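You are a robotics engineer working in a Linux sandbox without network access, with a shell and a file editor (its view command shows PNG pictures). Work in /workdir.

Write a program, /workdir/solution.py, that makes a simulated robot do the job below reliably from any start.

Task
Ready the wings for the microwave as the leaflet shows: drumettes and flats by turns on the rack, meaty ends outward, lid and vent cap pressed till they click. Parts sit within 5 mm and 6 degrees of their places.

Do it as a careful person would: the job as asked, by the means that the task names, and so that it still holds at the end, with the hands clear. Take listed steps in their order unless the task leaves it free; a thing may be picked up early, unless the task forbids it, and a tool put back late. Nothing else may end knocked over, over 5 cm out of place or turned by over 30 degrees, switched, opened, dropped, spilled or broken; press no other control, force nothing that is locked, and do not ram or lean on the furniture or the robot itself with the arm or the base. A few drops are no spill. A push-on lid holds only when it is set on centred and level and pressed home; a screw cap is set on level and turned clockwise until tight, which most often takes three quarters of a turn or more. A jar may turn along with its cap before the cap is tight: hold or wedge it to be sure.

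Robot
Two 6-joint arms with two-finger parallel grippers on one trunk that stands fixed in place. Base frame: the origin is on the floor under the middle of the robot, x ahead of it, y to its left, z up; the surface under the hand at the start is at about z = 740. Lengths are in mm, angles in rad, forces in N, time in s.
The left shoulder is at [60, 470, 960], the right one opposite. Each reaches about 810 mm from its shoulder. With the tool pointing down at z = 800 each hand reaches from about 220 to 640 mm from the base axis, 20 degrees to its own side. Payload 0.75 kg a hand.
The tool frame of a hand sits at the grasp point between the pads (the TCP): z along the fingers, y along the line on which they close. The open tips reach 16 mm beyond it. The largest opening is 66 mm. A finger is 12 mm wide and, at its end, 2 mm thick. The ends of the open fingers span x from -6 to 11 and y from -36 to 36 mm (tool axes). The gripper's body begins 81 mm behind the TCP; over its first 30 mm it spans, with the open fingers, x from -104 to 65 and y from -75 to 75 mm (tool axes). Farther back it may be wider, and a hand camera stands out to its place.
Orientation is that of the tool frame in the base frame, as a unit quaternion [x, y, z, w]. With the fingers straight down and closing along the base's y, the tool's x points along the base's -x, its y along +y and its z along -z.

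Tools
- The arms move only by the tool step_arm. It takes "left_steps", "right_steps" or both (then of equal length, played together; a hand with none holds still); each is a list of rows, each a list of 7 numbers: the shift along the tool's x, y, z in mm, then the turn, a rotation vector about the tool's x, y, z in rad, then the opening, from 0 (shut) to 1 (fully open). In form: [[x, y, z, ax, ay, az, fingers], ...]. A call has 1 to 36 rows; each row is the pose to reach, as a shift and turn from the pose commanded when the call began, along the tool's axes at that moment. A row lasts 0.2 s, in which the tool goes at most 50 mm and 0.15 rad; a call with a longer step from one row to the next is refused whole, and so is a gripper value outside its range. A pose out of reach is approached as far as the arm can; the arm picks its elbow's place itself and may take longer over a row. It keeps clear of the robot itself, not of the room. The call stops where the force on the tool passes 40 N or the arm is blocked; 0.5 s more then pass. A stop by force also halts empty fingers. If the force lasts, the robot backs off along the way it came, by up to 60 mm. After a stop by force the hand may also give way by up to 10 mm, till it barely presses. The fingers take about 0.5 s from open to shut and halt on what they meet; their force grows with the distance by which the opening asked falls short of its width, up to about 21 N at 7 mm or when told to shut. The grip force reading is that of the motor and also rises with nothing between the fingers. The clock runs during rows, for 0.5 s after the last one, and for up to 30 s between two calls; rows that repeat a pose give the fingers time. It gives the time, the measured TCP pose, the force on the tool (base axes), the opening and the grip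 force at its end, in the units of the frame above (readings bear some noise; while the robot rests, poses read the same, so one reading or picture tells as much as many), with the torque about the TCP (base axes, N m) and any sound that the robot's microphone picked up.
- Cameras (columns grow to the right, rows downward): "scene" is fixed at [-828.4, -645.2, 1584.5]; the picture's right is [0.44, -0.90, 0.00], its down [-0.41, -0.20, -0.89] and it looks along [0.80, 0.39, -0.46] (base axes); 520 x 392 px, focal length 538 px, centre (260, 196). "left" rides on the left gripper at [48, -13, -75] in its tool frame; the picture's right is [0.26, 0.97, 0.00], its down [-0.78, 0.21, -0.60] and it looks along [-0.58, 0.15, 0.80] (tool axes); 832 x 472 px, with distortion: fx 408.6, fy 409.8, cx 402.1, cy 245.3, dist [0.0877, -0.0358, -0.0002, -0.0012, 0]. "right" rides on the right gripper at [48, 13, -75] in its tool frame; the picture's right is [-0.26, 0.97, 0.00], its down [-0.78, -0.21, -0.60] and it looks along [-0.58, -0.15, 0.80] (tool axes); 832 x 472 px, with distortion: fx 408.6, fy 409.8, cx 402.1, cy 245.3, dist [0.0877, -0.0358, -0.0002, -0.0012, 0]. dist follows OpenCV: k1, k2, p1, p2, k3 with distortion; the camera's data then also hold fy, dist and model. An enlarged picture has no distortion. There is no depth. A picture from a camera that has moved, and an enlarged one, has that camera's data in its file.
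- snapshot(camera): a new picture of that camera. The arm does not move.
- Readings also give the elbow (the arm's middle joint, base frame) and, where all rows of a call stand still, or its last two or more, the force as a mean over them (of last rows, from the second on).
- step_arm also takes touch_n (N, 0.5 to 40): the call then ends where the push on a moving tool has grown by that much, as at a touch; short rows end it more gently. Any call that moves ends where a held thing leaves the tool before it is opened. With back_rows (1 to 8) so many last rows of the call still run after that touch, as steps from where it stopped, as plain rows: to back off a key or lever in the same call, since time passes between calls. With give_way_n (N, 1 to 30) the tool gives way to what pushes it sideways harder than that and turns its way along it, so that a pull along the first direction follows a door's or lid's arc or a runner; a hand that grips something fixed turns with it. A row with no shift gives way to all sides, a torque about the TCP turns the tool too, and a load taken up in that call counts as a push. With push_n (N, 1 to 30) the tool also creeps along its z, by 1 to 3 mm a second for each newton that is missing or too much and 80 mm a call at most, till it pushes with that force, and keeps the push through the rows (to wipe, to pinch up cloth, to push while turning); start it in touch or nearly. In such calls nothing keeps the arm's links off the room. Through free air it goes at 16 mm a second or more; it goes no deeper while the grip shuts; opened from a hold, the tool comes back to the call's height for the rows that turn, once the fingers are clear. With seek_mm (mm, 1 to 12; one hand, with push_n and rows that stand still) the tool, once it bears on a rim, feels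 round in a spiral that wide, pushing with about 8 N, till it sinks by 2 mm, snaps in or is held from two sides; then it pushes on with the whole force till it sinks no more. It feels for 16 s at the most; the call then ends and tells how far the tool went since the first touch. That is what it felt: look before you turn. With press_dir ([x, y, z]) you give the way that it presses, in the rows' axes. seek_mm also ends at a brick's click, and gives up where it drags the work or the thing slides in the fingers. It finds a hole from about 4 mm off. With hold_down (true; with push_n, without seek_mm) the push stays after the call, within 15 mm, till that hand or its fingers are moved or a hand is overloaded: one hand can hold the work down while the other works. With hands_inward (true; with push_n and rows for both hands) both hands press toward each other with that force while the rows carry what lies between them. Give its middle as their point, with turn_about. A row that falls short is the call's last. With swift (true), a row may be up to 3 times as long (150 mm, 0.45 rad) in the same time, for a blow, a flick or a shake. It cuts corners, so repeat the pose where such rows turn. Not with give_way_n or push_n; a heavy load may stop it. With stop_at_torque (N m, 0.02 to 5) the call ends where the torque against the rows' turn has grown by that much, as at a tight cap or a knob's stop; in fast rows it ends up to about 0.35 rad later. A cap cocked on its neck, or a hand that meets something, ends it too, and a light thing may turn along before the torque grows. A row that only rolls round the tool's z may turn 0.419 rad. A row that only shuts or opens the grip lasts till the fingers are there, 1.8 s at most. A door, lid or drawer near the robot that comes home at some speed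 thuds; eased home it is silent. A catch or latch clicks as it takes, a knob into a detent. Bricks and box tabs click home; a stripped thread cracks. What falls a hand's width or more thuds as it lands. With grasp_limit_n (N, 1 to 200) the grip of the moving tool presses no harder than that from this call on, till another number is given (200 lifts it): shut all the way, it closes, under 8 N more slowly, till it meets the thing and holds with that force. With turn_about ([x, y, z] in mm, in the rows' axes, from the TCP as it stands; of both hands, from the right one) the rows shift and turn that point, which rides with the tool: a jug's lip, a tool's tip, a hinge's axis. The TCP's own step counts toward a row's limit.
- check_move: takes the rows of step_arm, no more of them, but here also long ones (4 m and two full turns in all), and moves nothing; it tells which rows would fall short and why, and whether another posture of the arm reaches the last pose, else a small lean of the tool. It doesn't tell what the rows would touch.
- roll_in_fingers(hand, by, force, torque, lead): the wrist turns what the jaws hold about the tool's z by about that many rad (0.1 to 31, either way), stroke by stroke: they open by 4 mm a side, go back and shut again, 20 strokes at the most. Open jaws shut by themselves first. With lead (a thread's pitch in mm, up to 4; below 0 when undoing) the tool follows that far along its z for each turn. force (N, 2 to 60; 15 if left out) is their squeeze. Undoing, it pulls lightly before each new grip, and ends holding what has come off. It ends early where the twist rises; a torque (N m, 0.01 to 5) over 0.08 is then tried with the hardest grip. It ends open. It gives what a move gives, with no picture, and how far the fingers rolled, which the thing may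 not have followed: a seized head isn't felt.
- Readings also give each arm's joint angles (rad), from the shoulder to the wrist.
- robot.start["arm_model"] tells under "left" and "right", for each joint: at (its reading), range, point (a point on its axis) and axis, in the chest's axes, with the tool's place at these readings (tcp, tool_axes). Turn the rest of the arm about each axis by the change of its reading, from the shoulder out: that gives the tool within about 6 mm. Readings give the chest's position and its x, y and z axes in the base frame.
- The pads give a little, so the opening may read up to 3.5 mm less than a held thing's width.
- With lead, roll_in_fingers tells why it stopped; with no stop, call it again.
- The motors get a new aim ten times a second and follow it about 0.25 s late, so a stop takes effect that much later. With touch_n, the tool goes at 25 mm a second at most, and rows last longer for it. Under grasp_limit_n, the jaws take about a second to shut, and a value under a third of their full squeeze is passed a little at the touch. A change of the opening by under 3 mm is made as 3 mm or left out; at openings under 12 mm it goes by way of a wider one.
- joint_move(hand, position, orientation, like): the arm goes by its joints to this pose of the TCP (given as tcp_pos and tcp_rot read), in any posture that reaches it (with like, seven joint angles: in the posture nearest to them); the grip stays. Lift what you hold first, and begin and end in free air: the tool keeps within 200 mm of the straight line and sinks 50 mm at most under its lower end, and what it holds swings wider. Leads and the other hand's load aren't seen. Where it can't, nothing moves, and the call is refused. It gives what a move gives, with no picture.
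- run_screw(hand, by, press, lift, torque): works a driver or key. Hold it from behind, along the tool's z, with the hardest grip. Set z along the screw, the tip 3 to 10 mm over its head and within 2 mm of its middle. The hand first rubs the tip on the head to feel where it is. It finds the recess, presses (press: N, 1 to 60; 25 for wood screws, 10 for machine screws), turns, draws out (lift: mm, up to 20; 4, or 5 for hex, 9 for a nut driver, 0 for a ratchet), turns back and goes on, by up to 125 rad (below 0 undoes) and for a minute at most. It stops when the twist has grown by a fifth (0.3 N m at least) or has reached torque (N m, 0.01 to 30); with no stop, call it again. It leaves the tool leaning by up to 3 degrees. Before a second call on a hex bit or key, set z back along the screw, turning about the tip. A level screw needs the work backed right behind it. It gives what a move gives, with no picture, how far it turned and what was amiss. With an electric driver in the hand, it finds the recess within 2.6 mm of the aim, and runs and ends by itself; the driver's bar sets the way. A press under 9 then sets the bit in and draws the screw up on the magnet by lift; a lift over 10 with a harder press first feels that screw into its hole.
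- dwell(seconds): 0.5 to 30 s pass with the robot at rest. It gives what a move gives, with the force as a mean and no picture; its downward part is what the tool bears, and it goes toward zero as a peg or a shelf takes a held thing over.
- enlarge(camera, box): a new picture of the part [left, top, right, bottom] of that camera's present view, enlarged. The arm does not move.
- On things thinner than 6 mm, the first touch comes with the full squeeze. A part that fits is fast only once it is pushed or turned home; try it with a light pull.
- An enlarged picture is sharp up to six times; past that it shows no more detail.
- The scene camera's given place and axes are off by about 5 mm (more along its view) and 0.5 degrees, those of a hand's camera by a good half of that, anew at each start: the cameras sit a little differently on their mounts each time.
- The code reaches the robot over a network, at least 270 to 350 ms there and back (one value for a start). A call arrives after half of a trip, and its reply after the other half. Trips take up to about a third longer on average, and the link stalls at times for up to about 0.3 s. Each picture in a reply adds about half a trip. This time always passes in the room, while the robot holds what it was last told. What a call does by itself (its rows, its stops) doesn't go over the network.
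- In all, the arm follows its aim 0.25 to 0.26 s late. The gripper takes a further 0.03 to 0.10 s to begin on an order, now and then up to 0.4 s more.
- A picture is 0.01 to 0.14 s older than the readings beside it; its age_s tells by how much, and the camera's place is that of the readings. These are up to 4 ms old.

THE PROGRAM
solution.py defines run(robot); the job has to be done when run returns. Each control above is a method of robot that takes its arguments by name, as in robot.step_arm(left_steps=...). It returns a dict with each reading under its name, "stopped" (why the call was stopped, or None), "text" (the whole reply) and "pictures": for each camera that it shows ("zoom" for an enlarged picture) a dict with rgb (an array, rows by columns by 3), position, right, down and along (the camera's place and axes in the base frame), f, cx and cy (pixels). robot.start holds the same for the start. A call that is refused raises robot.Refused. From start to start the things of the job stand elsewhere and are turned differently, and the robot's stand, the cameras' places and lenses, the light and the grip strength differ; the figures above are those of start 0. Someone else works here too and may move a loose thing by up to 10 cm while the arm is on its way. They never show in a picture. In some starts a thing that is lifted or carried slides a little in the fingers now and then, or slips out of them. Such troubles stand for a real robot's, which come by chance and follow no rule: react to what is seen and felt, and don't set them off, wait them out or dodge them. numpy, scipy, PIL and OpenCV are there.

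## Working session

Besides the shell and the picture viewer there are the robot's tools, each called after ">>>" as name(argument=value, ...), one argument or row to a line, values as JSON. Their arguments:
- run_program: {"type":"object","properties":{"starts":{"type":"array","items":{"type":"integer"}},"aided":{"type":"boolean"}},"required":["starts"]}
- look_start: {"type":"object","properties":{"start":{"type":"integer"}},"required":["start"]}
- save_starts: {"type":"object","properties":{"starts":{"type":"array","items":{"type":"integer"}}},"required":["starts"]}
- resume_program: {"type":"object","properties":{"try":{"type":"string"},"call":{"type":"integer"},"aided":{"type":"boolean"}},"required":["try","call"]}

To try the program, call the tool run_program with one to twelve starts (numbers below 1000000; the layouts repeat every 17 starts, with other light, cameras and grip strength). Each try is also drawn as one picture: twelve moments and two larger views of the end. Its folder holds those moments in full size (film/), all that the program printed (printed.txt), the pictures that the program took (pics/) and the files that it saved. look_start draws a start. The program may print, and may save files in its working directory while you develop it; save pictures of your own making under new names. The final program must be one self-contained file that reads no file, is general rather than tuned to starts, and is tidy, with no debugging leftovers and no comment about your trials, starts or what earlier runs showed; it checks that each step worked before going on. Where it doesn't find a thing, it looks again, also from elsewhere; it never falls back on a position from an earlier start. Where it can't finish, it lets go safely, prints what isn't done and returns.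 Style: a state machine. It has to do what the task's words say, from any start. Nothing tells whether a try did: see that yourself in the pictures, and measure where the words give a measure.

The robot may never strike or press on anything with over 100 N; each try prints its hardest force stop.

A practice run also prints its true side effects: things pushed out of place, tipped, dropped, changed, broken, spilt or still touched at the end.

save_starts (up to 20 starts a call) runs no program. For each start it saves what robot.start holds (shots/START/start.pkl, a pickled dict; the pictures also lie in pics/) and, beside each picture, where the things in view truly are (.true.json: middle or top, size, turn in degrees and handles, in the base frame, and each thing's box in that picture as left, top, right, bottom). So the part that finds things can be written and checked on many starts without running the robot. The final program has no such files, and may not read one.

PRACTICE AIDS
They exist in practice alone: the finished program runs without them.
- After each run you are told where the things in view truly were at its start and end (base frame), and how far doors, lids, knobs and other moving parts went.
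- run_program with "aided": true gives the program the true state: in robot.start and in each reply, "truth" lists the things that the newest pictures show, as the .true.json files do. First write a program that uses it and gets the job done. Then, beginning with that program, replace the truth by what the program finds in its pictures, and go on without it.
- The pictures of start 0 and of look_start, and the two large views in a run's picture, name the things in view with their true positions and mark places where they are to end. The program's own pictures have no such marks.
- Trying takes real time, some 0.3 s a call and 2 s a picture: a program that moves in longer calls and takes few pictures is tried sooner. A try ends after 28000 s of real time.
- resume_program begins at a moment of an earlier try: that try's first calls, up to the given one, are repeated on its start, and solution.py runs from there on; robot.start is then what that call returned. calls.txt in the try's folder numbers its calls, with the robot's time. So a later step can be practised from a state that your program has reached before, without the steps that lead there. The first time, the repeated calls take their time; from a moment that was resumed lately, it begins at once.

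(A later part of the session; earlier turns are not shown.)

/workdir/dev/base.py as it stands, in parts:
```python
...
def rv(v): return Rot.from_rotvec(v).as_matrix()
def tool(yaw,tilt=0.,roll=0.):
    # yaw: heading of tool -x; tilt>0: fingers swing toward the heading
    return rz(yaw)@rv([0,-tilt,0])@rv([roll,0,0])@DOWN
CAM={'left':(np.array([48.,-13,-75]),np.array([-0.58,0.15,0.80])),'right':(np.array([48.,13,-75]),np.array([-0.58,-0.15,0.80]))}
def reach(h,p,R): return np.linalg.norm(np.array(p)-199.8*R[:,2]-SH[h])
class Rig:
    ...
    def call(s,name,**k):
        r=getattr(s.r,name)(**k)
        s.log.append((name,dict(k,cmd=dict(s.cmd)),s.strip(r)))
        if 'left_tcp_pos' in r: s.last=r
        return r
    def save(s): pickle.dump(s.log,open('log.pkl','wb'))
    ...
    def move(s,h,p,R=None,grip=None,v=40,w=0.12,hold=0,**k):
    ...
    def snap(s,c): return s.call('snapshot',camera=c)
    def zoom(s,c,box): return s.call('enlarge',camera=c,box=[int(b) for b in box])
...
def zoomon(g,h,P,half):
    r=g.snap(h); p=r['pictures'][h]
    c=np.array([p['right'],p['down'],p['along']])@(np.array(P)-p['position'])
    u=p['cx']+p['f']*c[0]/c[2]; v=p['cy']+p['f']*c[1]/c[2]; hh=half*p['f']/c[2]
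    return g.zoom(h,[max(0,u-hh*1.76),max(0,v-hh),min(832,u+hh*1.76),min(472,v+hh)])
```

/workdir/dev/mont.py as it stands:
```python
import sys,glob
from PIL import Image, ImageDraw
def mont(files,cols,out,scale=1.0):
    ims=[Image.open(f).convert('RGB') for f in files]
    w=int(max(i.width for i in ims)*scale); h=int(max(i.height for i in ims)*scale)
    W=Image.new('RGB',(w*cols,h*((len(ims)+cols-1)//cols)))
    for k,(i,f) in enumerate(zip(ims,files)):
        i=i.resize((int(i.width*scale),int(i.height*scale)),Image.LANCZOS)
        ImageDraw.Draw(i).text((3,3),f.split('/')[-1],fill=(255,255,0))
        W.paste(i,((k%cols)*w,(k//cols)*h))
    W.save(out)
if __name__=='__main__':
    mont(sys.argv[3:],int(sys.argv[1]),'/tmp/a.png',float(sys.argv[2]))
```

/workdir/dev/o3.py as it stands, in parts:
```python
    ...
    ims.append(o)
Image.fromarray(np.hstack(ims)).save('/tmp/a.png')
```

```bash
cd /workdir/dev && cat > kin0.py <<'E'
import numpy as np, pickle
from scipy.spatial.transform import Rotation as Rot
from scipy.optimize import least_squares
np.set_printoptions(precision=2, suppress=True, linewidth=170)
AM=pickle.load(open('../shots/16/start.pkl','rb'))['arm_model']
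IDX=[0,1,3,4,5,6]
def fk(h,q):
    m=AM[h]; R=np.eye(3); t=np.zeros(3); ax=[];pt=[]
    for j in IDX:
        a=np.array(m['axis'][j]);a/=np.linalg.norm(a); p=np.array(m['point'][j])+[0,0,960]
        ax.append(R@a); pt.append(R@p+t)
        Q=Rot.from_rotvec(a*(q[j]-m['at'][j])).as_matrix()
        t=R@(p-Q@p)+t; R=R@Q
    return R@(np.array(m['tcp'])+[0,0,960])+t, R@np.array(m['tool_axes']).T, np.array(ax), np.array(pt)
E
cat > o5.py <<'E'
from kin0 import *
for st in (16,33,50):
    D=[d for d in pickle.load(open(f'err{st}.pkl','rb')) if d['fit'][2]>120]
    rows=[]
    for d in D:
        p,R,ax,pt=fk('left',d['q'])
        d.update(p=p,R=R,ax=ax,pt_=pt)
        w=Rot.from_matrix(d['Rt']@d['Rr'].T).as_rotvec()
        e=d['pt']+Rot.from_rotvec(w).apply(d['tcp']-d['pr'])-d['tcp']
        J=np.r_[ax.T,np.cross(ax,p-pt).T]
        d.update(w=w,e=e,J=J)
        rows.append(np.r_[np.degrees(np.array(d['q'])[IDX]),np.degrees(np.linalg.solve(J,np.r_[w,e]))])
    print(st,'fk err',np.abs([d['p']-d['tcp'] for d in D]).max(0), 'cam in tool',np.mean([d['R'].T@(d['pr']-d['tcp']) for d in D],0))
    rows=np.array(rows)
    if st==16:
        for r in rows[np.argsort(rows[:,5])][::2]: print(r)
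    pickle.dump(D,open(f'err{st}b.pkl','wb'))
E
python3 o5.py
```

```text
16 fk err [0.57 0.72 0.79] cam in tool [ 48.1  -13.2  -74.01]
[  16.1    16.67   89.09  -14.32   58.61 -113.27    2.02   -0.11    0.32   -4.92   -0.02    2.79]
[  17.82   17.7    87.61  -14.32   59.82 -111.9     2.04    0.01    0.11   -4.9     0.17    2.83]
[  17.82   16.67   88.81  -14.73   59.3  -111.78    1.98    0.02    0.07   -4.84    0.19    2.67]
[  8.88  23.61 101.81  13.12  44.58 -75.92   1.97   0.1   -0.13  -4.74  -0.02   2.65]
[ -2.69   7.28 101.3   13.01  72.19 -64.97   2.11   0.13  -0.43  -4.86   0.17   2.82]
[  4.7   19.02 106.91  23.89  46.52 -59.42   2.02   0.06  -0.14  -4.86  -0.2    2.75]
[  6.99  19.02 106.68  23.61  46.12 -57.12   2.     0.13  -0.2   -4.77  -0.2    2.69]
[  6.99  20.4  106.51  23.49  45.89 -56.72   1.99   0.09  -0.16  -4.83  -0.15   2.64]
[ 24.01  32.6   55.52 -10.2   97.12 -50.99   1.55   0.12  -0.26  -4.27  -0.05   2.32]
[ 17.02  22.29 104.39   4.58  43.37 -32.31   2.06   0.27  -0.26  -5.05  -0.16   3.01]
[ 20.28  50.48  45.32  -3.5  102.1  -30.08   1.96   1.37  -2.59  -4.8    1.44   2.58]
[ 20.28  50.31  43.89  -3.5  104.39 -30.08   1.98   1.7   -3.2   -4.81   1.87   2.66]
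[21.08 34.21 85.77  0.17 61.99 -8.88  1.93  0.43 -0.72 -4.96  0.2   2.74]
[ 26.01  37.47  59.19  -2.41 102.67   0.69   2.04   1.3   -2.28  -4.95   1.3    2.86]
[24.01 29.68 88.29 -2.98 57.41 15.99  1.99  0.39 -0.57 -5.27  0.09  2.96]
[27.67 29.51 72.48 -5.21 81.88 30.02  2.05  0.59 -0.93 -5.24  0.39  2.94]
[29.11 30.6  68.58 -5.1  85.6  31.23  2.    0.61 -0.98 -5.21  0.4   2.88]
[29.11 31.11 69.5  -5.1  83.42 31.4   2.01  0.7  -1.14 -5.2   0.53  2.74]
[21.6  50.48 47.73  3.09 92.19 48.82  1.83  1.2  -2.3  -5.17  1.29  2.66]
[16.39 42.63 61.42 12.61 80.5  61.88  1.84  1.08 -2.02 -5.33  1.23  3.  ]
[27.9  44.18 55.58  0.97 83.42 82.39  1.73  1.26 -2.34 -5.14  1.56  2.54]
[ 41.42  26.53 101.81 -39.42  48.19  90.13   1.85   0.62  -1.08  -4.84   1.     2.36]
[ 39.88  26.7  104.11 -41.31  45.09  91.5    1.87   0.62  -0.99  -4.93   0.93   2.44]
[ 41.08  26.87 102.5  -40.79  46.41  91.67   1.87   0.6   -1.04  -4.84   0.97   2.35]
[ 40.62  33.29  68.7  -10.49  76.6   95.63   1.71   0.84  -1.48  -5.06   1.11   2.41]
[ 41.88  35.01  65.89 -10.43  78.32  96.09   1.67   1.    -1.81  -5.     1.29   2.35]
[ 41.88  35.01  64.8  -10.43  78.61  96.09   1.71   0.75  -1.33  -5.05   0.99   2.24]
[ 55.    22.69 101.59 -32.77  54.09 106.51   1.69   0.54  -1.06  -4.65   0.93   2.2 ]
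33 fk err [0.55 0.81 0.72] cam in tool [ 48.35 -13.1  -74.11]
50 fk err [0.69 0.78 0.67] cam in tool [ 48.65 -12.56 -73.83]
```

```bash
cd /workdir/dev && cat > o6.py <<'E'
from kin0 import *
def sk(v): return np.array([[0,-v[2],v[1]],[v[2],0,-v[0]],[-v[1],v[0],0]])
for st in (16,33,50):
    D=pickle.load(open(f'err{st}b.pkl','rb'))
    for mode in ('off','off+mount','off+mount+sag','off+mount+sag+base'):
        def res(x,full=False):
            out=[]
            for d in D:
                q=np.array(d['q']); dq=np.zeros(7); dq[IDX]=x[:6]
                if 'sag' in mode:
                    pt=d['pt_']; cg=[(pt[2]+pt[1])/2,(pt[2]+pt[4])/2,(pt[4]+d['p'])/2]; m=[.8,.8,.8]
                    for k,j in enumerate([1,2,3,4]):
                        tau=sum(np.cross(c-pt[j],[0,0,-9.8*mm])@d['ax'][j] for i,(c,mm) in enumerate(zip(cg,m)) if i>=[0,0,1,2,2][j])/1000
                        dq[IDX[j]]+=x[12+k]*tau
                p1,R1,_,_=fk('left',q+dq)
                Q=R1@d['R'].T; Rc=Q@d['Rr']; pc=p1+Q@(d['pr']-d['p'])
                if 'mount' in mode:
                    pc=pc+R1@x[9:12]; Rc=Rot.from_rotvec(R1@x[6:9]).as_matrix()@Rc
                if 'base' in mode: pc=pc+x[16:19]
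                w=Rot.from_matrix(d['Rt']@Rc.T).as_rotvec()
                # position error of the looked-at point
                L=d['pr']+d['Rr'][:,2]*250
                e=d['pt']+Rot.from_rotvec(w).apply(L-pc)-L
                out.append(np.r_[np.degrees(w),e])
            out=np.array(out)
            if full: return out
            return np.r_[(out/[.1,.1,.1,.5,.5,.5]).ravel(),x[:6]/.2,x[6:9]/.01,x[9:12]/5,x[12:16]/.02,x[16:]/5]
        s=least_squares(res,np.zeros(19),loss='soft_l1',x_scale=[.01]*9+[1]*3+[.001]*4+[1]*3)
        print(st,mode,'rms',np.sqrt((res(s.x,True)**2).mean(0)),'\n    ',np.degrees(s.x[:6]),np.degrees(s.x[6:9]),s.x[9:12],np.degrees(s.x[12:16]),s.x[16:])
E
python3 o6.py
```

```text
16 off rms [0.27 0.21 0.12 1.66 1.37 0.52] 
     [ 1.78  0.51 -0.84 -4.87  0.66  2.46] [0. 0. 0.] [0. 0. 0.] [0. 0. 0. 0.] [0. 0. 0.]
16 off+mount rms [0.13 0.16 0.08 0.4  0.45 0.43] 
     [ 1.74  0.53 -0.49 -4.85  0.36  2.51] [-0.23 -0.23  0.02] [-1.47 -1.56 -1.3 ] [0. 0. 0. 0.] [0. 0. 0.]
16 off+mount+sag rms [0.13 0.16 0.08 0.39 0.41 0.23] 
     [ 1.73  0.86 -0.52 -4.83  0.36  2.48] [-0.24 -0.24  0.  ] [-1.48 -1.61 -1.42] [-0.04  0.   -0.03 -0.2 ] [0. 0. 0.]
16 off+mount+sag+base rms [0.11 0.11 0.07 0.32 0.28 0.23] 
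     [ 1.51 -0.46  0.07 -4.87  0.39  2.21] [-0.16 -0.23 -0.05] [-0.8  -0.93 -2.91] [ 0.03  0.05  0.04 -0.46] [ 2.42 -3.49 -4.23]
33 off rms [0.26 0.19 0.2  1.49 3.43 1.03] 
     [ 1.79 -0.47  0.27 -4.75  0.35  2.76] [0. 0. 0.] [0. 0. 0.] [0. 0. 0. 0.] [0. 0. 0.]
33 off+mount rms [0.13 0.12 0.19 0.57 0.55 0.48] 
     [ 1.68  0.58 -0.52 -4.78  0.31  2.72] [-0.11 -0.09  0.03] [ 3.21 -1.89 -5.64] [0. 0. 0. 0.] [0. 0. 0.]
33 off+mount+sag rms [0.13 0.15 0.19 0.47 0.5  0.24] 
     [ 1.68  0.88 -0.52 -4.75  0.32  2.7 ] [-0.14 -0.09  0.03] [ 3.24 -1.92 -5.55] [-0.04 -0.01 -0.11  0.1 ] [0. 0. 0.]
33 off+mount+sag+base rms [0.1  0.08 0.18 0.47 0.37 0.21] 
     [ 1.4  -0.03 -0.08 -4.8   0.25  2.39] [-0.07 -0.1  -0.05] [ 3.81 -1.16 -6.11] [ 0.01  0.05  0.02 -0.12] [ 1.5  -3.74 -1.91]
50 off rms [0.17 0.25 0.1  1.04 1.33 0.42] 
     [ 1.8   0.81 -0.98 -4.91  0.62  2.59] [0. 0. 0.] [0. 0. 0.] [0. 0. 0. 0.] [0. 0. 0.]
50 off+mount rms [0.11 0.17 0.09 0.58 0.55 0.52] 
     [ 1.85  0.77 -0.79 -4.84  0.43  2.64] [-0.28  0.02  0.03] [-1.23  0.1  -0.47] [0. 0. 0. 0.] [0. 0. 0.]
50 off+mount+sag rms [0.12 0.18 0.09 0.54 0.46 0.27] 
     [ 1.84  1.17 -0.65 -4.82  0.43  2.64] [-0.29  0.01  0.04] [-1.3   0.08 -0.56] [-0.05 -0.05 -0.08 -0.22] [0. 0. 0.]
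50 off+mount+sag+base rms [0.09 0.09 0.08 0.29 0.27 0.22] 
     [ 1.52 -0.59  0.17 -4.87  0.41  2.29] [-0.2   0.02 -0.01] [-0.35  1.03 -1.54] [ 0.05  0.02  0.09 -0.45] [ 3.11 -4.9  -4.37]
```

```bash
cd /workdir/dev && cat >> kin0.py <<'E'
def ik(h,p,R,q):
    q=np.array(q,float)
    for _ in range(30):
        p1,R1,ax,pt=fk(h,q)
        e=np.r_[Rot.from_matrix(R@R1.T).as_rotvec(),p-p1]
        J=np.r_[ax.T,np.cross(ax,p1-pt).T]
        d=np.linalg.solve(J,e); q[IDX]+=d*min(1,.3/np.abs(d).max())
        if np.abs(d).max()<1e-7: break
    return q
E
cat > o7.py <<'E'
from kin0 import *
for st in (33,):
    L=pickle.load(open(f'../runs/008_start{st}/log.pkl','rb'))
    prev=np.array(L[0][2]['left_joint angles'])
    for n,k,r in L:
        if n=='step_arm' and 'left_steps' in k:
            q=np.array(r['left_joint angles']); qc=ik('left',*k['cmd']['left'],q)
            p,R,ax,pt=fk('left',q); J=np.r_[ax.T,np.cross(ax,p-pt).T/1000]
            tau=J.T@np.r_[r['left_ft_torque'],r['left_mean force'] if 'left_mean force' in r else r['left_contact_force']]
            print(np.round((q-prev)[IDX]*1000).astype(int),'\t lag',np.round((qc-q)[IDX]*1000).astype(int),'\t tau',tau)
            prev=q
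    print(r['text'])
E
python3 o7.py
```

```text
[ -276   400    14   159  -536 -2239] 	 lag [-1  3 -2 -6 -7 -2] 	 tau [ 0.45  0.73  2.92 -0.02  1.85  0.08]
[ 290   59 -455 -337  585  946] 	 lag [ -1   8 -12  -2   3   0] 	 tau [-0.32  0.82  2.88  0.15  2.25 -0.12]
[ -30  -30  490   58 -653  165] 	 lag [ -6  -7  10   0 -10   4] 	 tau [ 0.33 -0.25 -1.86 -0.06 -1.18 -0.08]
[-206 -469  442  221 -120 -270] 	 lag [-2 -1 -5  1  1 -2] 	 tau [ 0.19 -0.09 -2.2   0.15 -1.33  0.04]
[-234   68 -152  128  347 -145] 	 lag [  5  11 -22 -10  11   9] 	 tau [ 0.54  0.5   2.38 -0.05  1.28  0.03]
[ 398  754 -962 -294  517  609] 	 lag [ 4  2 -4 -3  5  9] 	 tau [-0.22  1.11  2.85  0.07  2.26 -0.1 ]
[  2   3 -47   0  54   4] 	 lag [  2 -10   9  -3  -7   2] 	 tau [-0.31  1.46  3.04  0.01  2.32 -0.08]
[  0   2  40   0 -49   1] 	 lag [ 2 -3  3 -3  0  4] 	 tau [-0.11 -1.   -0.98 -0.09 -0.44 -0.07]
[-25  -3  44  -8 -23 -17] 	 lag [  2 -28  11  -2  -3  -2] 	 tau [ 0.35 -0.82 -3.54  0.1  -3.1   0.06]
[ 23  -2 -23   5  16  16] 	 lag [  4   2 -18   0   7   5] 	 tau [-0.31  1.54  2.61 -0.09  1.71 -0.07]
[ -419  -801  1678  1545 -1305 -1657] 	 lag [-6 -8  9 -3 -6 -2] 	 tau [-0.19  0.52 -1.33  0.26 -0.47  0.03]
[  433   749 -1542 -1475  1178  2067] 	 lag [-1  5 -7 -2  1  1] 	 tau [-0.14  0.7   2.55  0.01  1.98 -0.09]
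[  73 -280  576 -145 -685  420] 	 lag [  3 -20   8  -1  -2   0] 	 tau [-0.14  0.06 -2.82 -0.18 -1.93 -0.03]
[  116  -759  1224 -2028  -848  2147] 	 lag [  5   4  12 -77   5  79] 	 tau [ 0.07 -0.34 -1.95 -0.11  0.36 -0.05]
[ 179  588 -787 1391  555 -951] 	 lag [ 9  9 -6  4 -1  0] 	 tau [-0.46  0.15  1.92  0.31  0.91  0.02]
[ -21   91 -198   70  147   92] 	 lag [ -3  11 -10   7  -2   0] 	 tau [-0.46  0.02  1.97  0.16  1.18 -0.14]
[  0  -5  -8  22  26 -24] 	 lag [ -3 -14 -12   9   3 -10] 	 tau [ 0.18  2.2   1.48  0.48 -0.06  0.07]
[  0   7  -2 -21 -28  26] 	 lag [-3  9  0  6  0 -2] 	 tau [ 0.14 -1.08 -0.46 -0.13  0.18 -0.06]
[-33   1  38 -14 -31   0] 	 lag [  2 -17   6   6   3  -7] 	 tau [ 0.9   0.52 -1.93 -0.09 -1.34  0.08]
[ 25   2 -28   9  24   0] 	 lag [  5   6 -10  11   7  -2] 	 tau [-0.75  0.17  2.15  0.12  1.18 -0.16]
[-142  187 -785  597  772 -565] 	 lag [-3  2 -6  6  4 -3] 	 tau [-0.02  0.95  2.88  0.2   2.16  0.05]
[-193  246 -220  175   69 -171] 	 lag [  0  -2   9   0 -10  -8] 	 tau [-0.2   1.48  3.46 -0.19  2.84  0.11]
[ 577 -489  971 -634 -694  991] 	 lag [  3 -27  14  10  -1  -2] 	 tau [ 1.01  0.21 -2.45 -0.23 -1.68 -0.06]
[-468  149 -281  400   47 -492] 	 lag [ -2  11 -23   4  10 -10] 	 tau [-0.39  0.77  2.81  0.05  1.67  0.04]
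[-197  192 -419  394  419 -274] 	 lag [-3  3 -7  2  2 -8] 	 tau [ 0.52  0.92  2.99 -0.15  2.23  0.06]
[ 435 -140   80 -401  -33  585] 	 lag [  1 -15  -3   2  -6   4] 	 tau [ 0.21  1.82  1.36  0.32  0.23 -0.03]
[  0  -2 -38   0  41   0] 	 lag [  1 -21  -1   4  -3  -4] 	 tau [ 0.35  1.79  0.94  0.32 -0.16  0.05]
[  0   0  26   0 -41   0] 	 lag [  1 -13   9   2  -6   4] 	 tau [ 0.51 -0.57 -2.78  0.   -2.13 -0.07]
[-23 -31  68   0 -35  -9] 	 lag [  2 -20   7   2  -2  -4] 	 tau [ 0.63 -0.42 -3.37  0.1  -2.62  0.13]
[ 21  12 -49  -2  26  12] 	 lag [  3   6 -10   4   3   1] 	 tau [-0.77  0.76  2.84 -0.06  2.05 -0.08]
[  91  227 -361 -237  260  360] 	 lag [ 1  4 -3  1 -6  5] 	 tau [-1.13  1.3   3.15  0.22  2.75 -0.08]
[-328  -31  148  439 -148 -596] 	 lag [ 2 -4 14  5 -8 -8] 	 tau [-0.07  1.3   3.38 -0.04  2.6   0.07]
[ 225 -231  236  -90 -138  177] 	 lag [  7 -22   8   2  -2  10] 	 tau [ 0.15 -0.13 -3.13 -0.   -2.54 -0.06]
[  73  -12  148 -194  -95   57] 	 lag [  5 -20  10   5  -6   9] 	 tau [ 0.46 -0.26 -2.74 -0.14 -2.05 -0.07]
[-462  257 -490  466  437 -827] 	 lag [  6  -9  24   3 -21  -8] 	 tau [ 0.25  1.21  3.04 -0.22  2.46  0.07]
[ 183 -255  384 -286 -225 -298] 	 lag [  4 -24  16  -3  -9  -4] 	 tau [ 0.18 -0.35 -3.18  0.09 -2.44  0.12]
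[  0 -11 -20   0  41   0] 	 lag [  4 -22  -1  -3  -6  -8] 	 tau [-0.15  2.04  0.88  0.07 -0.37  0.1 ]
[  0   0  27  -4 -47   0] 	 lag [  4 -13   9   1  -3  -4] 	 tau [ 0.1  -0.5  -2.55  0.04 -1.83  0.09]
[-19 -21  41  -2 -19 -23] 	 lag [ -4 -18  11   2  -4  -6] 	 tau [ 0.39 -0.2  -3.15  0.09 -2.43  0.09]
[ 22   0 -22   0  14  17] 	 lag [  1   8 -10   3   2   2] 	 tau [-0.32  1.01  2.9  -0.02  1.84 -0.06]
[ -92   -8  310   42 -443 -265] 	 lag [-2 -8  2  4 -2 -5] 	 tau [ 0.19  0.02 -2.03  0.05 -1.37  0.05]
[  45 -159  159    2  112 -124] 	 lag [  0  -6  -9   3   9 -12] 	 tau [ 0.04 -0.04 -2.47 -0.06 -1.77  0.04]
[  -8  305 -665    7  670 -143] 	 lag [ -4   8 -16   0  10  -3] 	 tau [0.19 0.48 2.29 0.19 1.66 0.1 ]
[ -88  -75  477   49 -704 -166] 	 lag [ -1  -3 -10  -1  -1  -4] 	 tau [ 0.06  0.34 -2.58 -0.01 -1.92  0.06]
[ -73 -194  307   82 -324 -415] 	 lag [ -2 -11   6   1  -5  -4] 	 tau [ 0.35  0.41 -2.18  0.18 -1.4   0.01]
[-171  -33   35  321   47 -417] 	 lag [ -2 -11   7   2  -5  -8] 	 tau [-0.29  0.46 -2.01  0.14 -1.45  0.01]
[ -2 -28   0  -9  31   8] 	 lag [  0 -11  -8  -5   4   7] 	 tau [-0.1   1.47  0.05 -0.05 -0.57 -0.02]
[  0   6   7  11 -36  -8] 	 lag [ 0 11  0  0  0 -8] 	 tau [ 0.03 -1.26 -1.18  0.18 -0.21 -0.  ]
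[-31   0   7   9   5 -40] 	 lag [-7  8 -1 -4  5 -8] 	 tau [ 0.05 -1.08 -1.19  0.21 -0.43  0.06]
[29  0  2 -4 -5 27] 	 lag [ 2 11 -9 -5  0  5] 	 tau [-0.32 -0.47 -0.22 -0.08  0.07 -0.04]
[ -446  -322   722   840  -199 -1326] 	 lag [ -5   3  12   4 -12 -18] 	 tau [-0.53  0.26 -1.37  0.28 -0.8   0.02]
[ -58  407 -717 -458  527  255] 	 lag [  0   6  -9 -15  -5  12] 	 tau [ 0.78  0.01  1.63 -0.3   0.98 -0.06]
[ 494  -42 -217 -597  -95  766] 	 lag [ 3  0  3 -7  1  4] 	 tau [0.41 0.29 1.92 0.07 1.31 0.02]
[  49   46  107   30 -249  -17] 	 lag [ 2  4  8 -5 -4 -1] 	 tau [-0.07 -1.19 -1.01  0.07 -0.19  0.03]
[  91  289 -964 -267 1021  190] 	 lag [ 8  7 -9 -4  6  9] 	 tau [-0.26  0.71  2.44 -0.03  2.1  -0.11]
[  64 -396  721 -215 -765 -817] 	 lag [  1 -17   7  -5  -4  -2] 	 tau [ 0.36  0.22 -2.54  0.01 -1.84  0.11]
[  0 -12 -17   2  39 -12] 	 lag [  1 -16 -10  -1   2  -3] 	 tau [0.28 2.05 1.38 0.23 0.09 0.01]
[  0   0  19  -2 -40   3] 	 lag [ 1 -5  5 -5 -3  7] 	 tau [ 0.3  -0.49 -2.05 -0.14 -1.22 -0.07]
[-29  -5  23   7 -14 -24] 	 lag [ -3 -13   3  -3  -3  -3] 	 tau [ 0.58 -0.   -2.7  -0.06 -1.88  0.06]
[ 26   0 -13  -7  14  24] 	 lag [ 4  0 -5 -5 -3  7] 	 tau [-0.5   0.91  2.06  0.04  1.08 -0.07]
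taken
```

```bash
cd /workdir/dev && cat > t5.py <<'E'
def run(robot):
    g=Rig(robot)
    D=np.radians
    import io,contextlib
    try:
      with contextlib.redirect_stdout(io.StringIO()):
        p=np.array([450.,200,860]); R=tool(D(-30),D(10))
        r=g.call('joint_move',hand='left',position=list(p),orientation=list(Rot.from_matrix(R).as_quat()))
        g.cmd['left']=(p,R); T=r['text']
        for ax in range(3):
            e=np.eye(3)[ax]
            for s in list(range(2,22,2))+list(range(18,-22,-2))+list(range(-18,1,2)):
                g.move('left',p+e*s,R)
        for ax in range(3):
            e=np.eye(3)[ax]
            for s in [1,2,3,4,3,2,1,0,-1,-2,-3,-4,-3,-2,-1,0]:
                g.move('left',p,rv(e*D(s*.6))@R)
        r=g.call('dwell',seconds=3)
      print(T,r['text'])
    finally:
        g.save()
E
cat base.py t5.py > ../solution.py
```

```text
(no output)
```

>>> run_program(
  starts=[3,8],
)

```text
start 3: the program ran to its end; ended at 177 s after 170 calls; force stops 0; side effects: none; picture: runs/009_start3/film.png
truly, at the start (base frame, mm): round baking dish middle [411.0, -75.0, 755.0], turned -83.0 degrees; crisping rack middle [614.0, 288.0, 752.0], turned -106.0 degrees; barbecue drumette middle [302.0, 386.0, 762.0], turned 4.0 degrees; honey wing flat middle [395.0, 322.0, 760.0], turned -3.0 degrees; honey wing flat middle [395.0, 257.0, 760.0], turned 2.0 degrees; barbecue drumette middle [301.0, 322.0, 762.0], turned -177.0 degrees; honey wing flat middle [395.0, 386.0, 760.0], turned -5.0 degrees; honey wing flat middle [395.0, 193.0, 760.0], turned 176.0 degrees; sauce pot middle [316.0, -270.0, 764.0], turned 87.0 degrees; splash cover middle [512.0, -486.0, 787.0], turned 11.0 degrees; sauce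 pot lid middle [418.0, -282.0, 751.0], turned 101.0 degrees; wing pan middle [348.0, 290.0, 747.0], turned -90.0 degrees
truly, at the end (base frame, mm): round baking dish middle [411.0, -75.0, 755.0], turned -83.0 degrees; crisping rack middle [614.0, 288.0, 752.0], turned -106.0 degrees; barbecue drumette middle [302.0, 386.0, 762.0], turned 4.0 degrees; honey wing flat middle [395.0, 322.0, 760.0], turned -3.0 degrees; honey wing flat middle [395.0, 257.0, 760.0], turned 2.0 degrees; barbecue drumette middle [301.0, 322.0, 762.0], turned -177.0 degrees; honey wing flat middle [395.0, 386.0, 760.0], turned -5.0 degrees; honey wing flat middle [395.0, 193.0, 760.0], turned 176.0 degrees; sauce pot middle [316.0, -270.0, 764.0], turned 87.0 degrees; splash cover middle [512.0, -486.0, 787.0], turned 11.0 degrees; sauce pot lid middle [418.0, -282.0, 751.0], turned 101.0 degrees; wing pan middle [348.0, 290.0, 747.0], turned -90.0 degrees
clock: 1.7
left_tcp_pos: [447.3, 199.2, 855.9]
left_tcp_rot: [0.256, 0.963, -0.022, 0.079]
left_contact_force: [0.8, -1.6, 2.8]
left_ft_torque: [0.05, 0.09, 0.1]
left_gripper_width: 66.0
left_gripper_force: 0.0
left_joint angles: [0.616, 0.442, 0.0, 1.663, -0.019, 0.873, 0.105]
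left_elbow: [209.0, 364.9, 1205.9]
right_tcp_pos: [341.0, -88.4, 1002.2]
right_tcp_rot: [-0.003, 1.0, -0.01, -0.007]
right_contact_force: [0.2, 0.8, 0.1]
right_ft_torque: [-0.02, 0.07, 0.01]
right_gripper_width: 66.0
right_gripper_force: 0.0
right_joint angles: [0.935, 0.429, 0.0, 1.162, 0.0, 1.574, 0.93]
right_elbow: [166.0, -325.9, 1208.2]
chest position: [-0.1, -0.1, 960.0]
chest axes: [[1.0, 0.0, 0.0], [0.0, 1.0, 0.0], [0.0, 0.0, 1.0]] clock: 176.6
left_tcp_pos: [446.4, 202.7, 850.8]
left_tcp_rot: [0.261, 0.962, -0.019, 0.074]
left_contact_force: [0.3, -0.8, 0.1]
left_mean force: [-0.1, -0.1, 0.64]
left_ft_torque: [0.14, 0.04, -0.15]
left_gripper_width: 66.0
left_gripper_force: 0.1
left_joint angles: [0.611, 0.449, 0.0, 1.67, -0.017, 0.873, 0.091]
left_elbow: [210.2, 365.2, 1205.1]
right_tcp_pos: [341.2, -88.6, 1002.3]
right_tcp_rot: [-0.003, 1.0, -0.01, -0.007]
right_contact_force: [0.0, -0.4, -0.4]
right_mean force: [-0.07, 0.1, -0.08]
right_ft_torque: [0.03, 0.03, 0.02]
right_gripper_width: 66.0
right_gripper_force: 0.0
right_joint angles: [0.935, 0.429, 0.0, 1.161, -0.002, 1.576, 0.93]
right_elbow: [166.0, -325.9, 1208.2]
chest position: [-0.1, -0.1, 960.0]
chest axes: [[1.0, 0.0, 0.0], [0.0, 1.0, 0.0], [0.0, 0.0, 1.0]]

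start 8: the program ran to its end; ended at 189 s after 170 calls; force stops 0; side effects: none; picture: runs/009_start8/film.png
truly, at the start (base frame, mm): round baking dish middle [592.0, -115.0, 755.0], turned -164.0 degrees; crisping rack middle [734.0, 224.0, 752.0], turned 176.0 degrees; barbecue drumette middle [436.0, 349.0, 762.0], turned 5.0 degrees; honey wing flat middle [530.0, 287.0, 760.0], turned -2.0 degrees; barbecue drumette middle [438.0, 158.0, 762.0], turned 179.0 degrees; honey wing flat middle [531.0, 223.0, 760.0], turned 3.0 degrees; barbecue drumette middle [436.0, 286.0, 762.0], turned -176.0 degrees; honey wing flat middle [529.0, 351.0, 760.0], turned -4.0 degrees; barbecue drumette middle [438.0, 221.0, 762.0], turned 6.0 degrees; honey wing flat middle [533.0, 159.0, 760.0], turned 177.0 degrees; sauce pot middle [384.0, -173.0, 764.0], turned 144.0 degrees; splash cover middle [655.0, -467.0, 787.0], turned 11.0 degrees; sauce pot lid middle [433.0, -375.0, 751.0], turned 41.0 degrees; vent cap middle [410.0, -553.0, 748.0], turned -108.0 degrees; wing pan middle [484.0, 254.0, 747.0], turned -89.0 degrees
truly, at the end (base frame, mm): round baking dish middle [592.0, -115.0, 755.0], turned -164.0 degrees; crisping rack middle [734.0, 224.0, 752.0], turned 176.0 degrees; barbecue drumette middle [436.0, 349.0, 762.0], turned 5.0 degrees; honey wing flat middle [530.0, 287.0, 760.0], turned -2.0 degrees; barbecue drumette middle [438.0, 158.0, 762.0], turned 179.0 degrees; honey wing flat middle [531.0, 223.0, 760.0], turned 3.0 degrees; barbecue drumette middle [436.0, 286.0, 762.0], turned -176.0 degrees; honey wing flat middle [529.0, 351.0, 760.0], turned -4.0 degrees; barbecue drumette middle [438.0, 221.0, 762.0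], turned 6.0 degrees; honey wing flat middle [533.0, 159.0, 760.0], turned 177.0 degrees; sauce pot middle [384.0, -173.0, 764.0], turned 144.0 degrees; splash cover middle [655.0, -467.0, 787.0], turned 11.0 degrees; sauce pot lid middle [433.0, -375.0, 751.0], turned 41.0 degrees; vent cap middle [410.0, -553.0, 748.0], turned -108.0 degrees; wing pan middle [484.0, 254.0, 747.0], turned -89.0 degrees
clock: 1.7
left_tcp_pos: [447.1, 199.3, 856.8]
left_tcp_rot: [0.257, 0.963, -0.02, 0.078]
left_contact_force: [0.6, -1.0, 3.1]
left_ft_torque: [-0.04, 0.13, 0.16]
left_gripper_width: 65.9
left_gripper_force: 0.3
left_joint angles: [0.618, 0.44, 0.0, 1.663, -0.021, 0.878, 0.108]
left_elbow: [208.0, 364.9, 1206.0]
right_tcp_pos: [323.6, -141.3, 1015.3]
right_tcp_rot: [-0.002, 1.0, -0.01, -0.006]
right_contact_force: [-0.3, -0.9, -0.8]
right_ft_torque: [0.01, -0.13, 0.03]
right_gripper_width: 65.9
right_gripper_force: 0.1
right_joint angles: [0.895, 0.23, 0.0, 1.417, -0.002, 1.515, 0.89]
right_elbow: [139.0, -371.0, 1237.9]
chest position: [0.0, 0.1, 959.8]
chest axes: [[1.0, 0.0, 0.0], [0.0, 1.0, 0.0], [0.0, 0.0, 1.0]]
head pan, tilt: [-0.017, 1.018] clock: 188.7
left_tcp_pos: [444.7, 201.8, 849.7]
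left_tcp_rot: [0.263, 0.962, -0.02, 0.072]
left_contact_force: [0.4, 0.1, -0.8]
left_mean force: [-1.25, 0.6, -0.1]
left_ft_torque: [0.0, 0.11, -0.03]
left_gripper_width: 65.9
left_gripper_force: 0.0
left_joint angles: [0.614, 0.45, 0.0, 1.672, -0.016, 0.874, 0.089]
left_elbow: [209.9, 364.0, 1203.9]
right_tcp_pos: [323.7, -141.1, 1015.7]
right_tcp_rot: [-0.002, 1.0, -0.009, -0.007]
right_contact_force: [-0.3, -0.6, -0.5]
right_mean force: [-0.02, 0.04, 0.07]
right_ft_torque: [-0.01, 0.0, 0.03]
right_gripper_width: 65.9
right_gripper_force: 0.2
right_joint angles: [0.895, 0.232, 0.0, 1.415, 0.0, 1.517, 0.89]
right_elbow: [139.0, -371.0, 1237.9]
chest position: [0.0, 0.1, 959.8]
chest axes: [[1.0, 0.0, 0.0], [0.0, 1.0, 0.0], [0.0, 0.0, 1.0]]
head pan, tilt: [-0.017, 1.018]
```

```bash
cd /workdir/dev && cat > o8.py <<'E'
from kin0 import *
import glob,sys
try:
    import matplotlib; matplotlib.use('Agg'); import matplotlib.pyplot as plt
except Exception as e: print(e); plt=None
rows={}
for st in (3,8):
    L=pickle.load(open(sorted(glob.glob(f'../runs/*_start{st}'))[-1]+'/log.pkl','rb'))
    Q=[];C=[];E=[]
    for n,k,r in L:
        if n=='step_arm':
            q=np.array(r['left_joint angles']); qc=ik('left',*k['cmd']['left'],q)
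            Q.append(q[IDX]);C.append(qc[IDX]);E.append(np.array(r['left_tcp_pos'])-k['cmd']['left'][0])
    Q,C,E=map(np.array,(Q,C,E)); rows[st]=(Q,C,E)
if plt:
    f,a=plt.subplots(7,2,figsize=(18,16))
    for c,(Q,C,E) in enumerate(rows.values()):
        for j in range(6): a[j,c].plot((C[:,j]-C[-1,j])*1000); a[j,c].plot((Q[:,j]-C[-1,j])*1000,'.-'); a[j,c].plot((C[:,j]-Q[:,j])*1000); a[j,c].grid()
        a[6,c].plot(E); a[6,c].grid()
    plt.tight_layout(); plt.savefig('/tmp/a.png',dpi=90)
E
python3 o8.py
```

```text
No module named 'matplotlib'
```

```bash
cd /workdir/dev && cat > plot.py <<'E'
import numpy as np, cv2
COL=[(0,0,220),(220,0,0),(0,150,0),(200,0,200),(0,160,160),(120,120,0)]
def panel(series,w=900,h=200,title=''):
    im=np.full((h,w,3),255,np.uint8); lo=min(np.min(s) for s in series); hi=max(np.max(s) for s in series); hi+=1e-9
    Y=lambda v:(h-10-(np.asarray(v)-lo)/(hi-lo)*(h-20))
    st=10**np.floor(np.log10((hi-lo)/2)); st*= 5 if (hi-lo)/st>15 else 2 if (hi-lo)/st>8 else 1
    for v in np.arange(np.ceil(lo/st)*st,hi,st):
        y=int(Y(v)); cv2.line(im,(30,y),(w,y),(210,210,210) if abs(v)>1e-9 else (90,90,90),1); cv2.putText(im,'%g'%round(v,4),(0,y+4),0,.35,(0,0,0))
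    for s,c in zip(series,COL):
        x=30+np.arange(len(s))/(len(s)-1)*(w-35); cv2.polylines(im,[np.c_[x,Y(s)].astype(np.int32)],False,c,1,cv2.LINE_AA)
    cv2.putText(im,title,(w//2,12),0,.45,(0,0,0)); return im
E
cat >> o8.py <<'E'
from plot import *
from PIL import Image
cols=[]
for Q,C,E in rows.values():
    cols.append(np.vstack([panel([(C[:,j]-C[-1,j])*1000,(Q[:,j]-C[-1,j])*1000,(C[:,j]-Q[:,j])*1000],title=f'j{j+1}') for j in range(6)]+[panel(list(E.T))]))
Image.fromarray(np.hstack(cols)).save('/tmp/a.png')
E
python3 o8.py
```

```text
No module named 'matplotlib'
```

View /tmp/a.png

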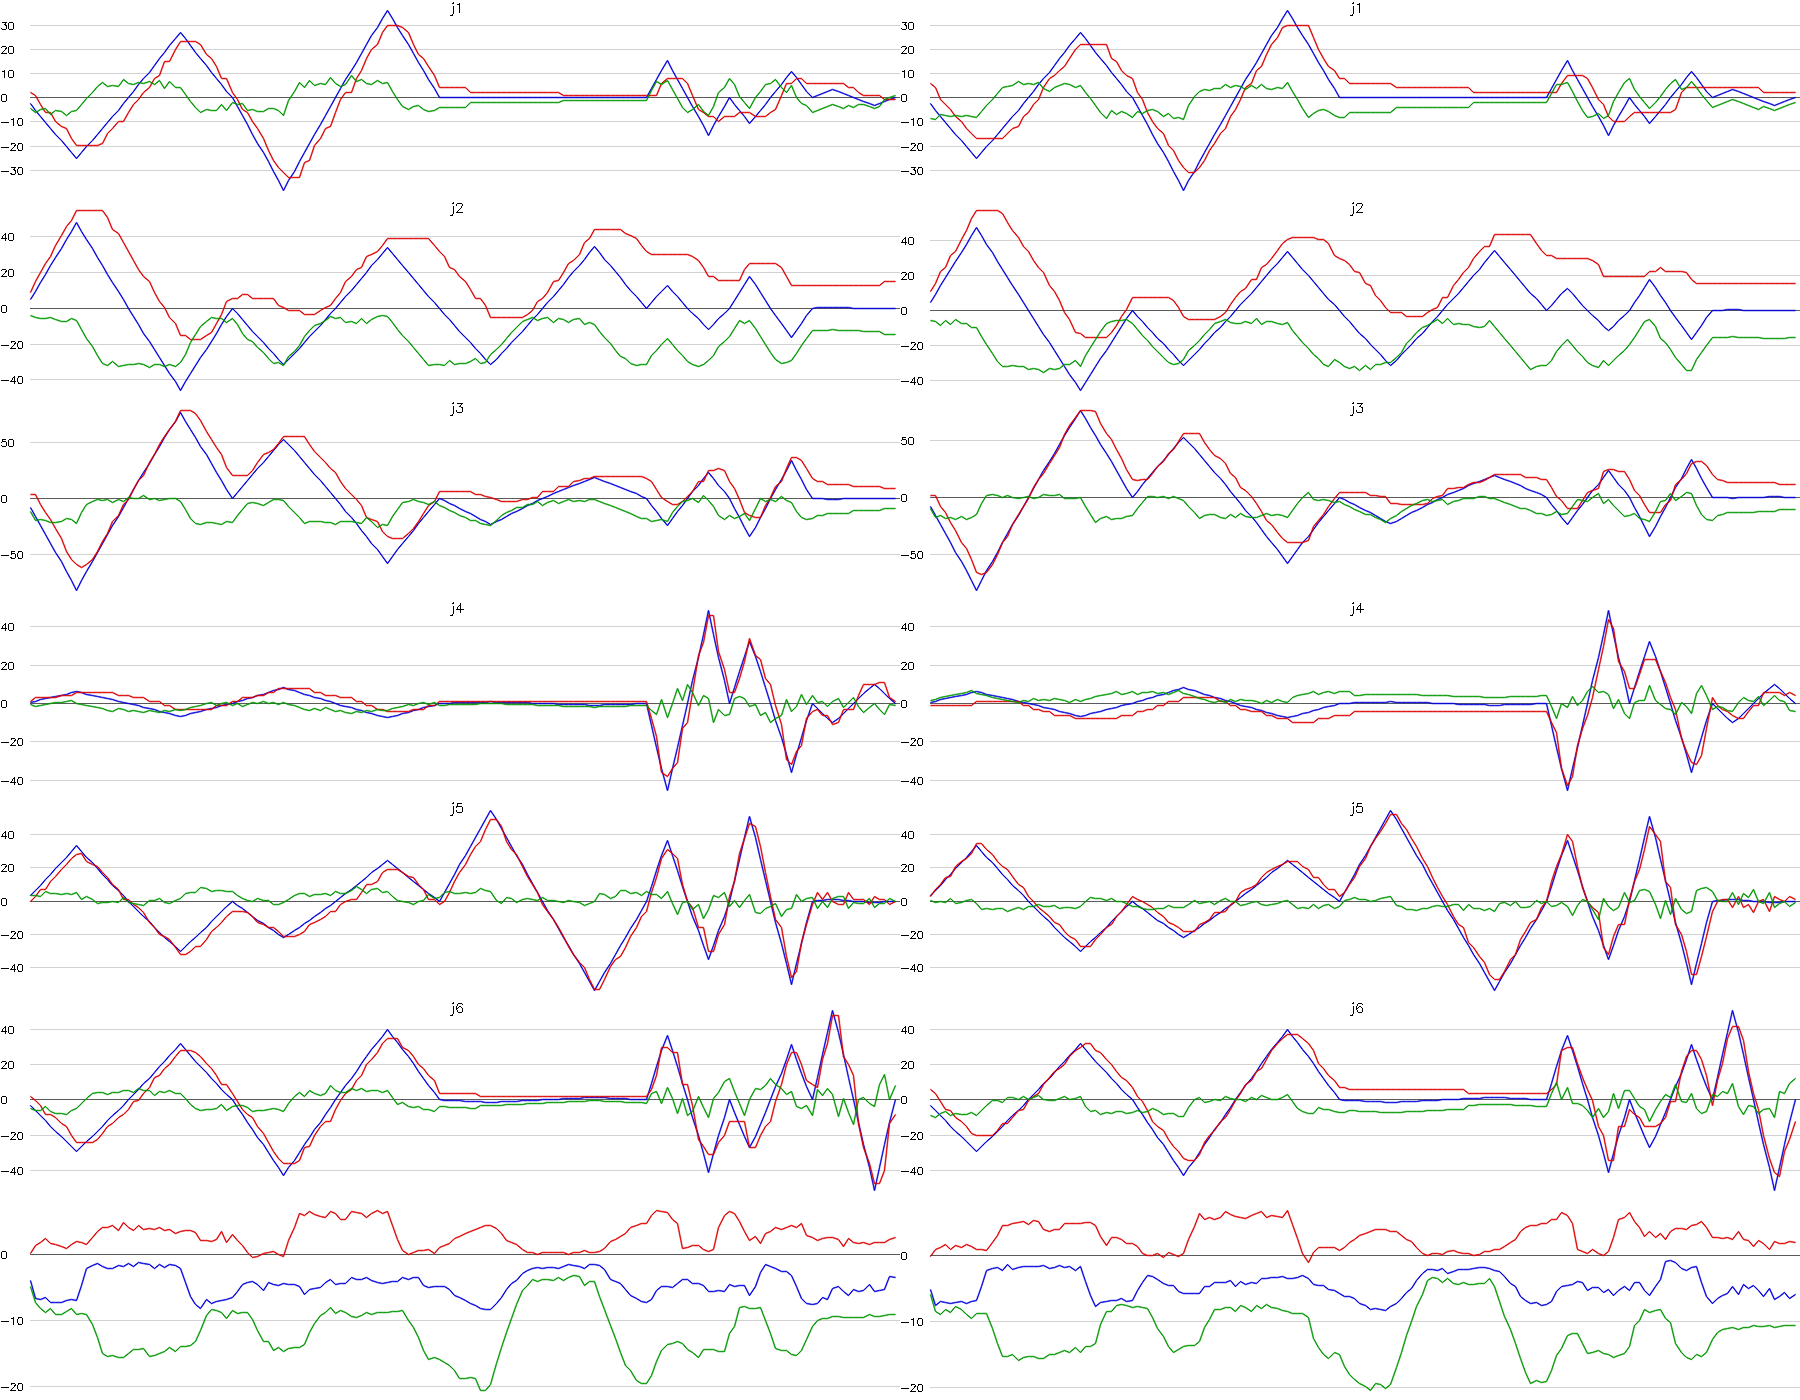

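```bash
cd /workdir/dev && cat > t6.py <<'E'
def run(robot):
    g=Rig(robot)
    D=np.radians
    T={t['name']:np.array(t['centre']) for t in robot.start['truth']}
    import io,contextlib
    try:
      with contextlib.redirect_stdout(io.StringIO()):
        g.move('left',[400,560,880],tool(D(10),D(-10)))
        for o in (1,.75,.5,.25,0):
            g.move('left',g.cmd['left'][0],grip=o,hold=3); g.snap('left')
        g.zoom('left',[200,80,600,307])
        g.move('left',[330,330,1000],tool(0,0),grip=1)
        # fingers of the left hand seen by the right camera and the scene camera
        rng=np.random.default_rng(2)
        g.move('right',[330,-200,1000],tool(0,0))
        for nm,dists,half,n in [('round baking dish',(330,420),150,7),('splash cover',(330,420),160,6),('sauce pot',(200,280),45,4),('sauce pot lid',(190,260),40,4),('vent cap',(190,260),40,4)]:
            P=T[nm]; k=0
            for it in range(3000):
                yaw=rng.uniform(-80,110); tilt=[-25,25,0,15,-10,30,5][k]+rng.uniform(-1,1)*it*.01; dist=rng.uniform(*dists)
                R=tool(D(yaw),D(tilt)); c,al=CAM['right']
                d=al+.15*np.array([0.78,.2,0.6]); d/=np.linalg.norm(d)
                p=P-R@(c+d*dist)
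                if reach('right',p,R)<590 and p[2]>885 and 240<p[0]<600 and p[1]<60:
                    g.move('right',p,R,hold=1); zoomon(g,'right',P,half); k+=1
                    if k==n: break
    finally:
        g.save()
E
cat base.py t6.py > ../solution.py
```

```text
(no output)
```

>>> run_program(
  starts=[16,9],
  aided=true,
)

```text
start 16: the program ran to its end; ended at 115 s after 89 calls; force stops 0; side effects: none; picture: runs/010_start16/film.png
truly, at the start (base frame, mm): round baking dish middle [540.0, -3.0, 755.0], turned -85.0 degrees; crisping rack middle [558.0, 290.0, 752.0], turned -90.0 degrees; barbecue drumette middle [281.0, 424.0, 762.0], turned 0.0 degrees; honey wing flat middle [369.0, 353.0, 760.0], turned -7.0 degrees; barbecue drumette middle [266.0, 233.0, 762.0], turned 174.0 degrees; honey wing flat middle [364.0, 290.0, 760.0], turned -2.0 degrees; barbecue drumette middle [275.0, 361.0, 762.0], turned 179.0 degrees; honey wing flat middle [374.0, 417.0, 760.0], turned -9.0 degrees; barbecue drumette middle [272.0, 296.0, 762.0], turned 1.0 degrees; honey wing flat middle [360.0, 225.0, 760.0], turned 172.0 degrees; sauce pot middle [465.0, -217.0, 764.0], turned 105.0 degrees; splash cover middle [550.0, -419.0, 787.0], turned -100.0 degrees; sauce pot lid middle [344.0, -90.0, 751.0], turned 134.0 degrees; vent cap middle [304.0, -299.0, 748.0], turned 19.0 degrees; wing pan middle [320.0, 325.0, 747.0], turned -94.0 degrees
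truly, at the end (base frame, mm): round baking dish middle [540.0, -3.0, 755.0], turned -85.0 degrees; crisping rack middle [558.0, 290.0, 752.0], turned -90.0 degrees; barbecue drumette middle [281.0, 424.0, 762.0], turned 0.0 degrees; honey wing flat middle [369.0, 353.0, 760.0], turned -7.0 degrees; barbecue drumette middle [266.0, 233.0, 762.0], turned 174.0 degrees; honey wing flat middle [364.0, 290.0, 760.0], turned -2.0 degrees; barbecue drumette middle [275.0, 361.0, 762.0], turned 179.0 degrees; honey wing flat middle [374.0, 417.0, 760.0], turned -9.0 degrees; barbecue drumette middle [272.0, 296.0, 762.0], turned 1.0 degrees; honey wing flat middle [360.0, 225.0, 760.0], turned 172.0 degrees; sauce pot middle [465.0, -217.0, 764.0], turned 105.0 degrees; splash cover middle [550.0, -419.0, 787.0], turned -100.0 degrees; sauce pot lid middle [344.0, -90.0, 751.0], turned 134.0 degrees; vent cap middle [304.0, -299.0, 748.0], turned 19.0 degrees; wing pan middle [320.0, 325.0, 747.0], turned -94.0 degrees

start 9: the program ran to its end; ended at 123 s after 89 calls; force stops 0; side effects: none; picture: runs/010_start9/film.png
truly, at the start (base frame, mm): round baking dish middle [440.0, 10.0, 755.0], turned -86.0 degrees; crisping rack middle [667.0, 307.0, 752.0], turned -76.0 degrees; barbecue drumette middle [309.0, 432.0, 762.0], turned 9.0 degrees; honey wing flat middle [407.0, 376.0, 760.0], turned 2.0 degrees; barbecue drumette middle [324.0, 241.0, 762.0], turned -177.0 degrees; honey wing flat middle [412.0, 312.0, 760.0], turned 7.0 degrees; barbecue drumette middle [313.0, 368.0, 762.0], turned -172.0 degrees; honey wing flat middle [402.0, 440.0, 760.0], turned 0.0 degrees; barbecue drumette middle [320.0, 304.0, 762.0], turned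 10.0 degrees; honey wing flat middle [418.0, 248.0, 760.0], turned -179.0 degrees; sauce pot middle [303.0, -173.0, 764.0], turned 60.0 degrees; splash cover middle [555.0, -360.0, 787.0], turned 91.0 degrees; sauce pot lid middle [374.0, -291.0, 751.0], turned 169.0 degrees; vent cap middle [350.0, -439.0, 748.0], turned -100.0 degrees; wing pan middle [363.0, 340.0, 747.0], turned -85.0 degrees
truly, at the end (base frame, mm): round baking dish middle [440.0, 10.0, 755.0], turned -86.0 degrees; crisping rack middle [667.0, 307.0, 752.0], turned -76.0 degrees; barbecue drumette middle [309.0, 432.0, 762.0], turned 9.0 degrees; honey wing flat middle [407.0, 376.0, 760.0], turned 2.0 degrees; barbecue drumette middle [324.0, 241.0, 762.0], turned -177.0 degrees; honey wing flat middle [412.0, 312.0, 760.0], turned 7.0 degrees; barbecue drumette middle [313.0, 368.0, 762.0], turned -172.0 degrees; honey wing flat middle [402.0, 440.0, 760.0], turned 0.0 degrees; barbecue drumette middle [320.0, 304.0, 762.0], turned 10.0 degrees; honey wing flat middle [418.0, 248.0, 760.0], turned -179.0 degrees; sauce pot middle [303.0, -173.0, 764.0], turned 60.0 degrees; splash cover middle [555.0, -360.0, 787.0], turned 91.0 degrees; sauce pot lid middle [374.0, -291.0, 751.0], turned 169.0 degrees; vent cap middle [350.0, -439.0, 748.0], turned -100.0 degrees; wing pan middle [363.0, 340.0, 747.0], turned -85.0 degrees
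```

```bash
cd /workdir && d=$(ls -d runs/*_start9|tail -1); python3 dev/mont.py 2 1 $(ls $d/pics/*.png | sed -n 4,9p)
```

```text
(no output)
```

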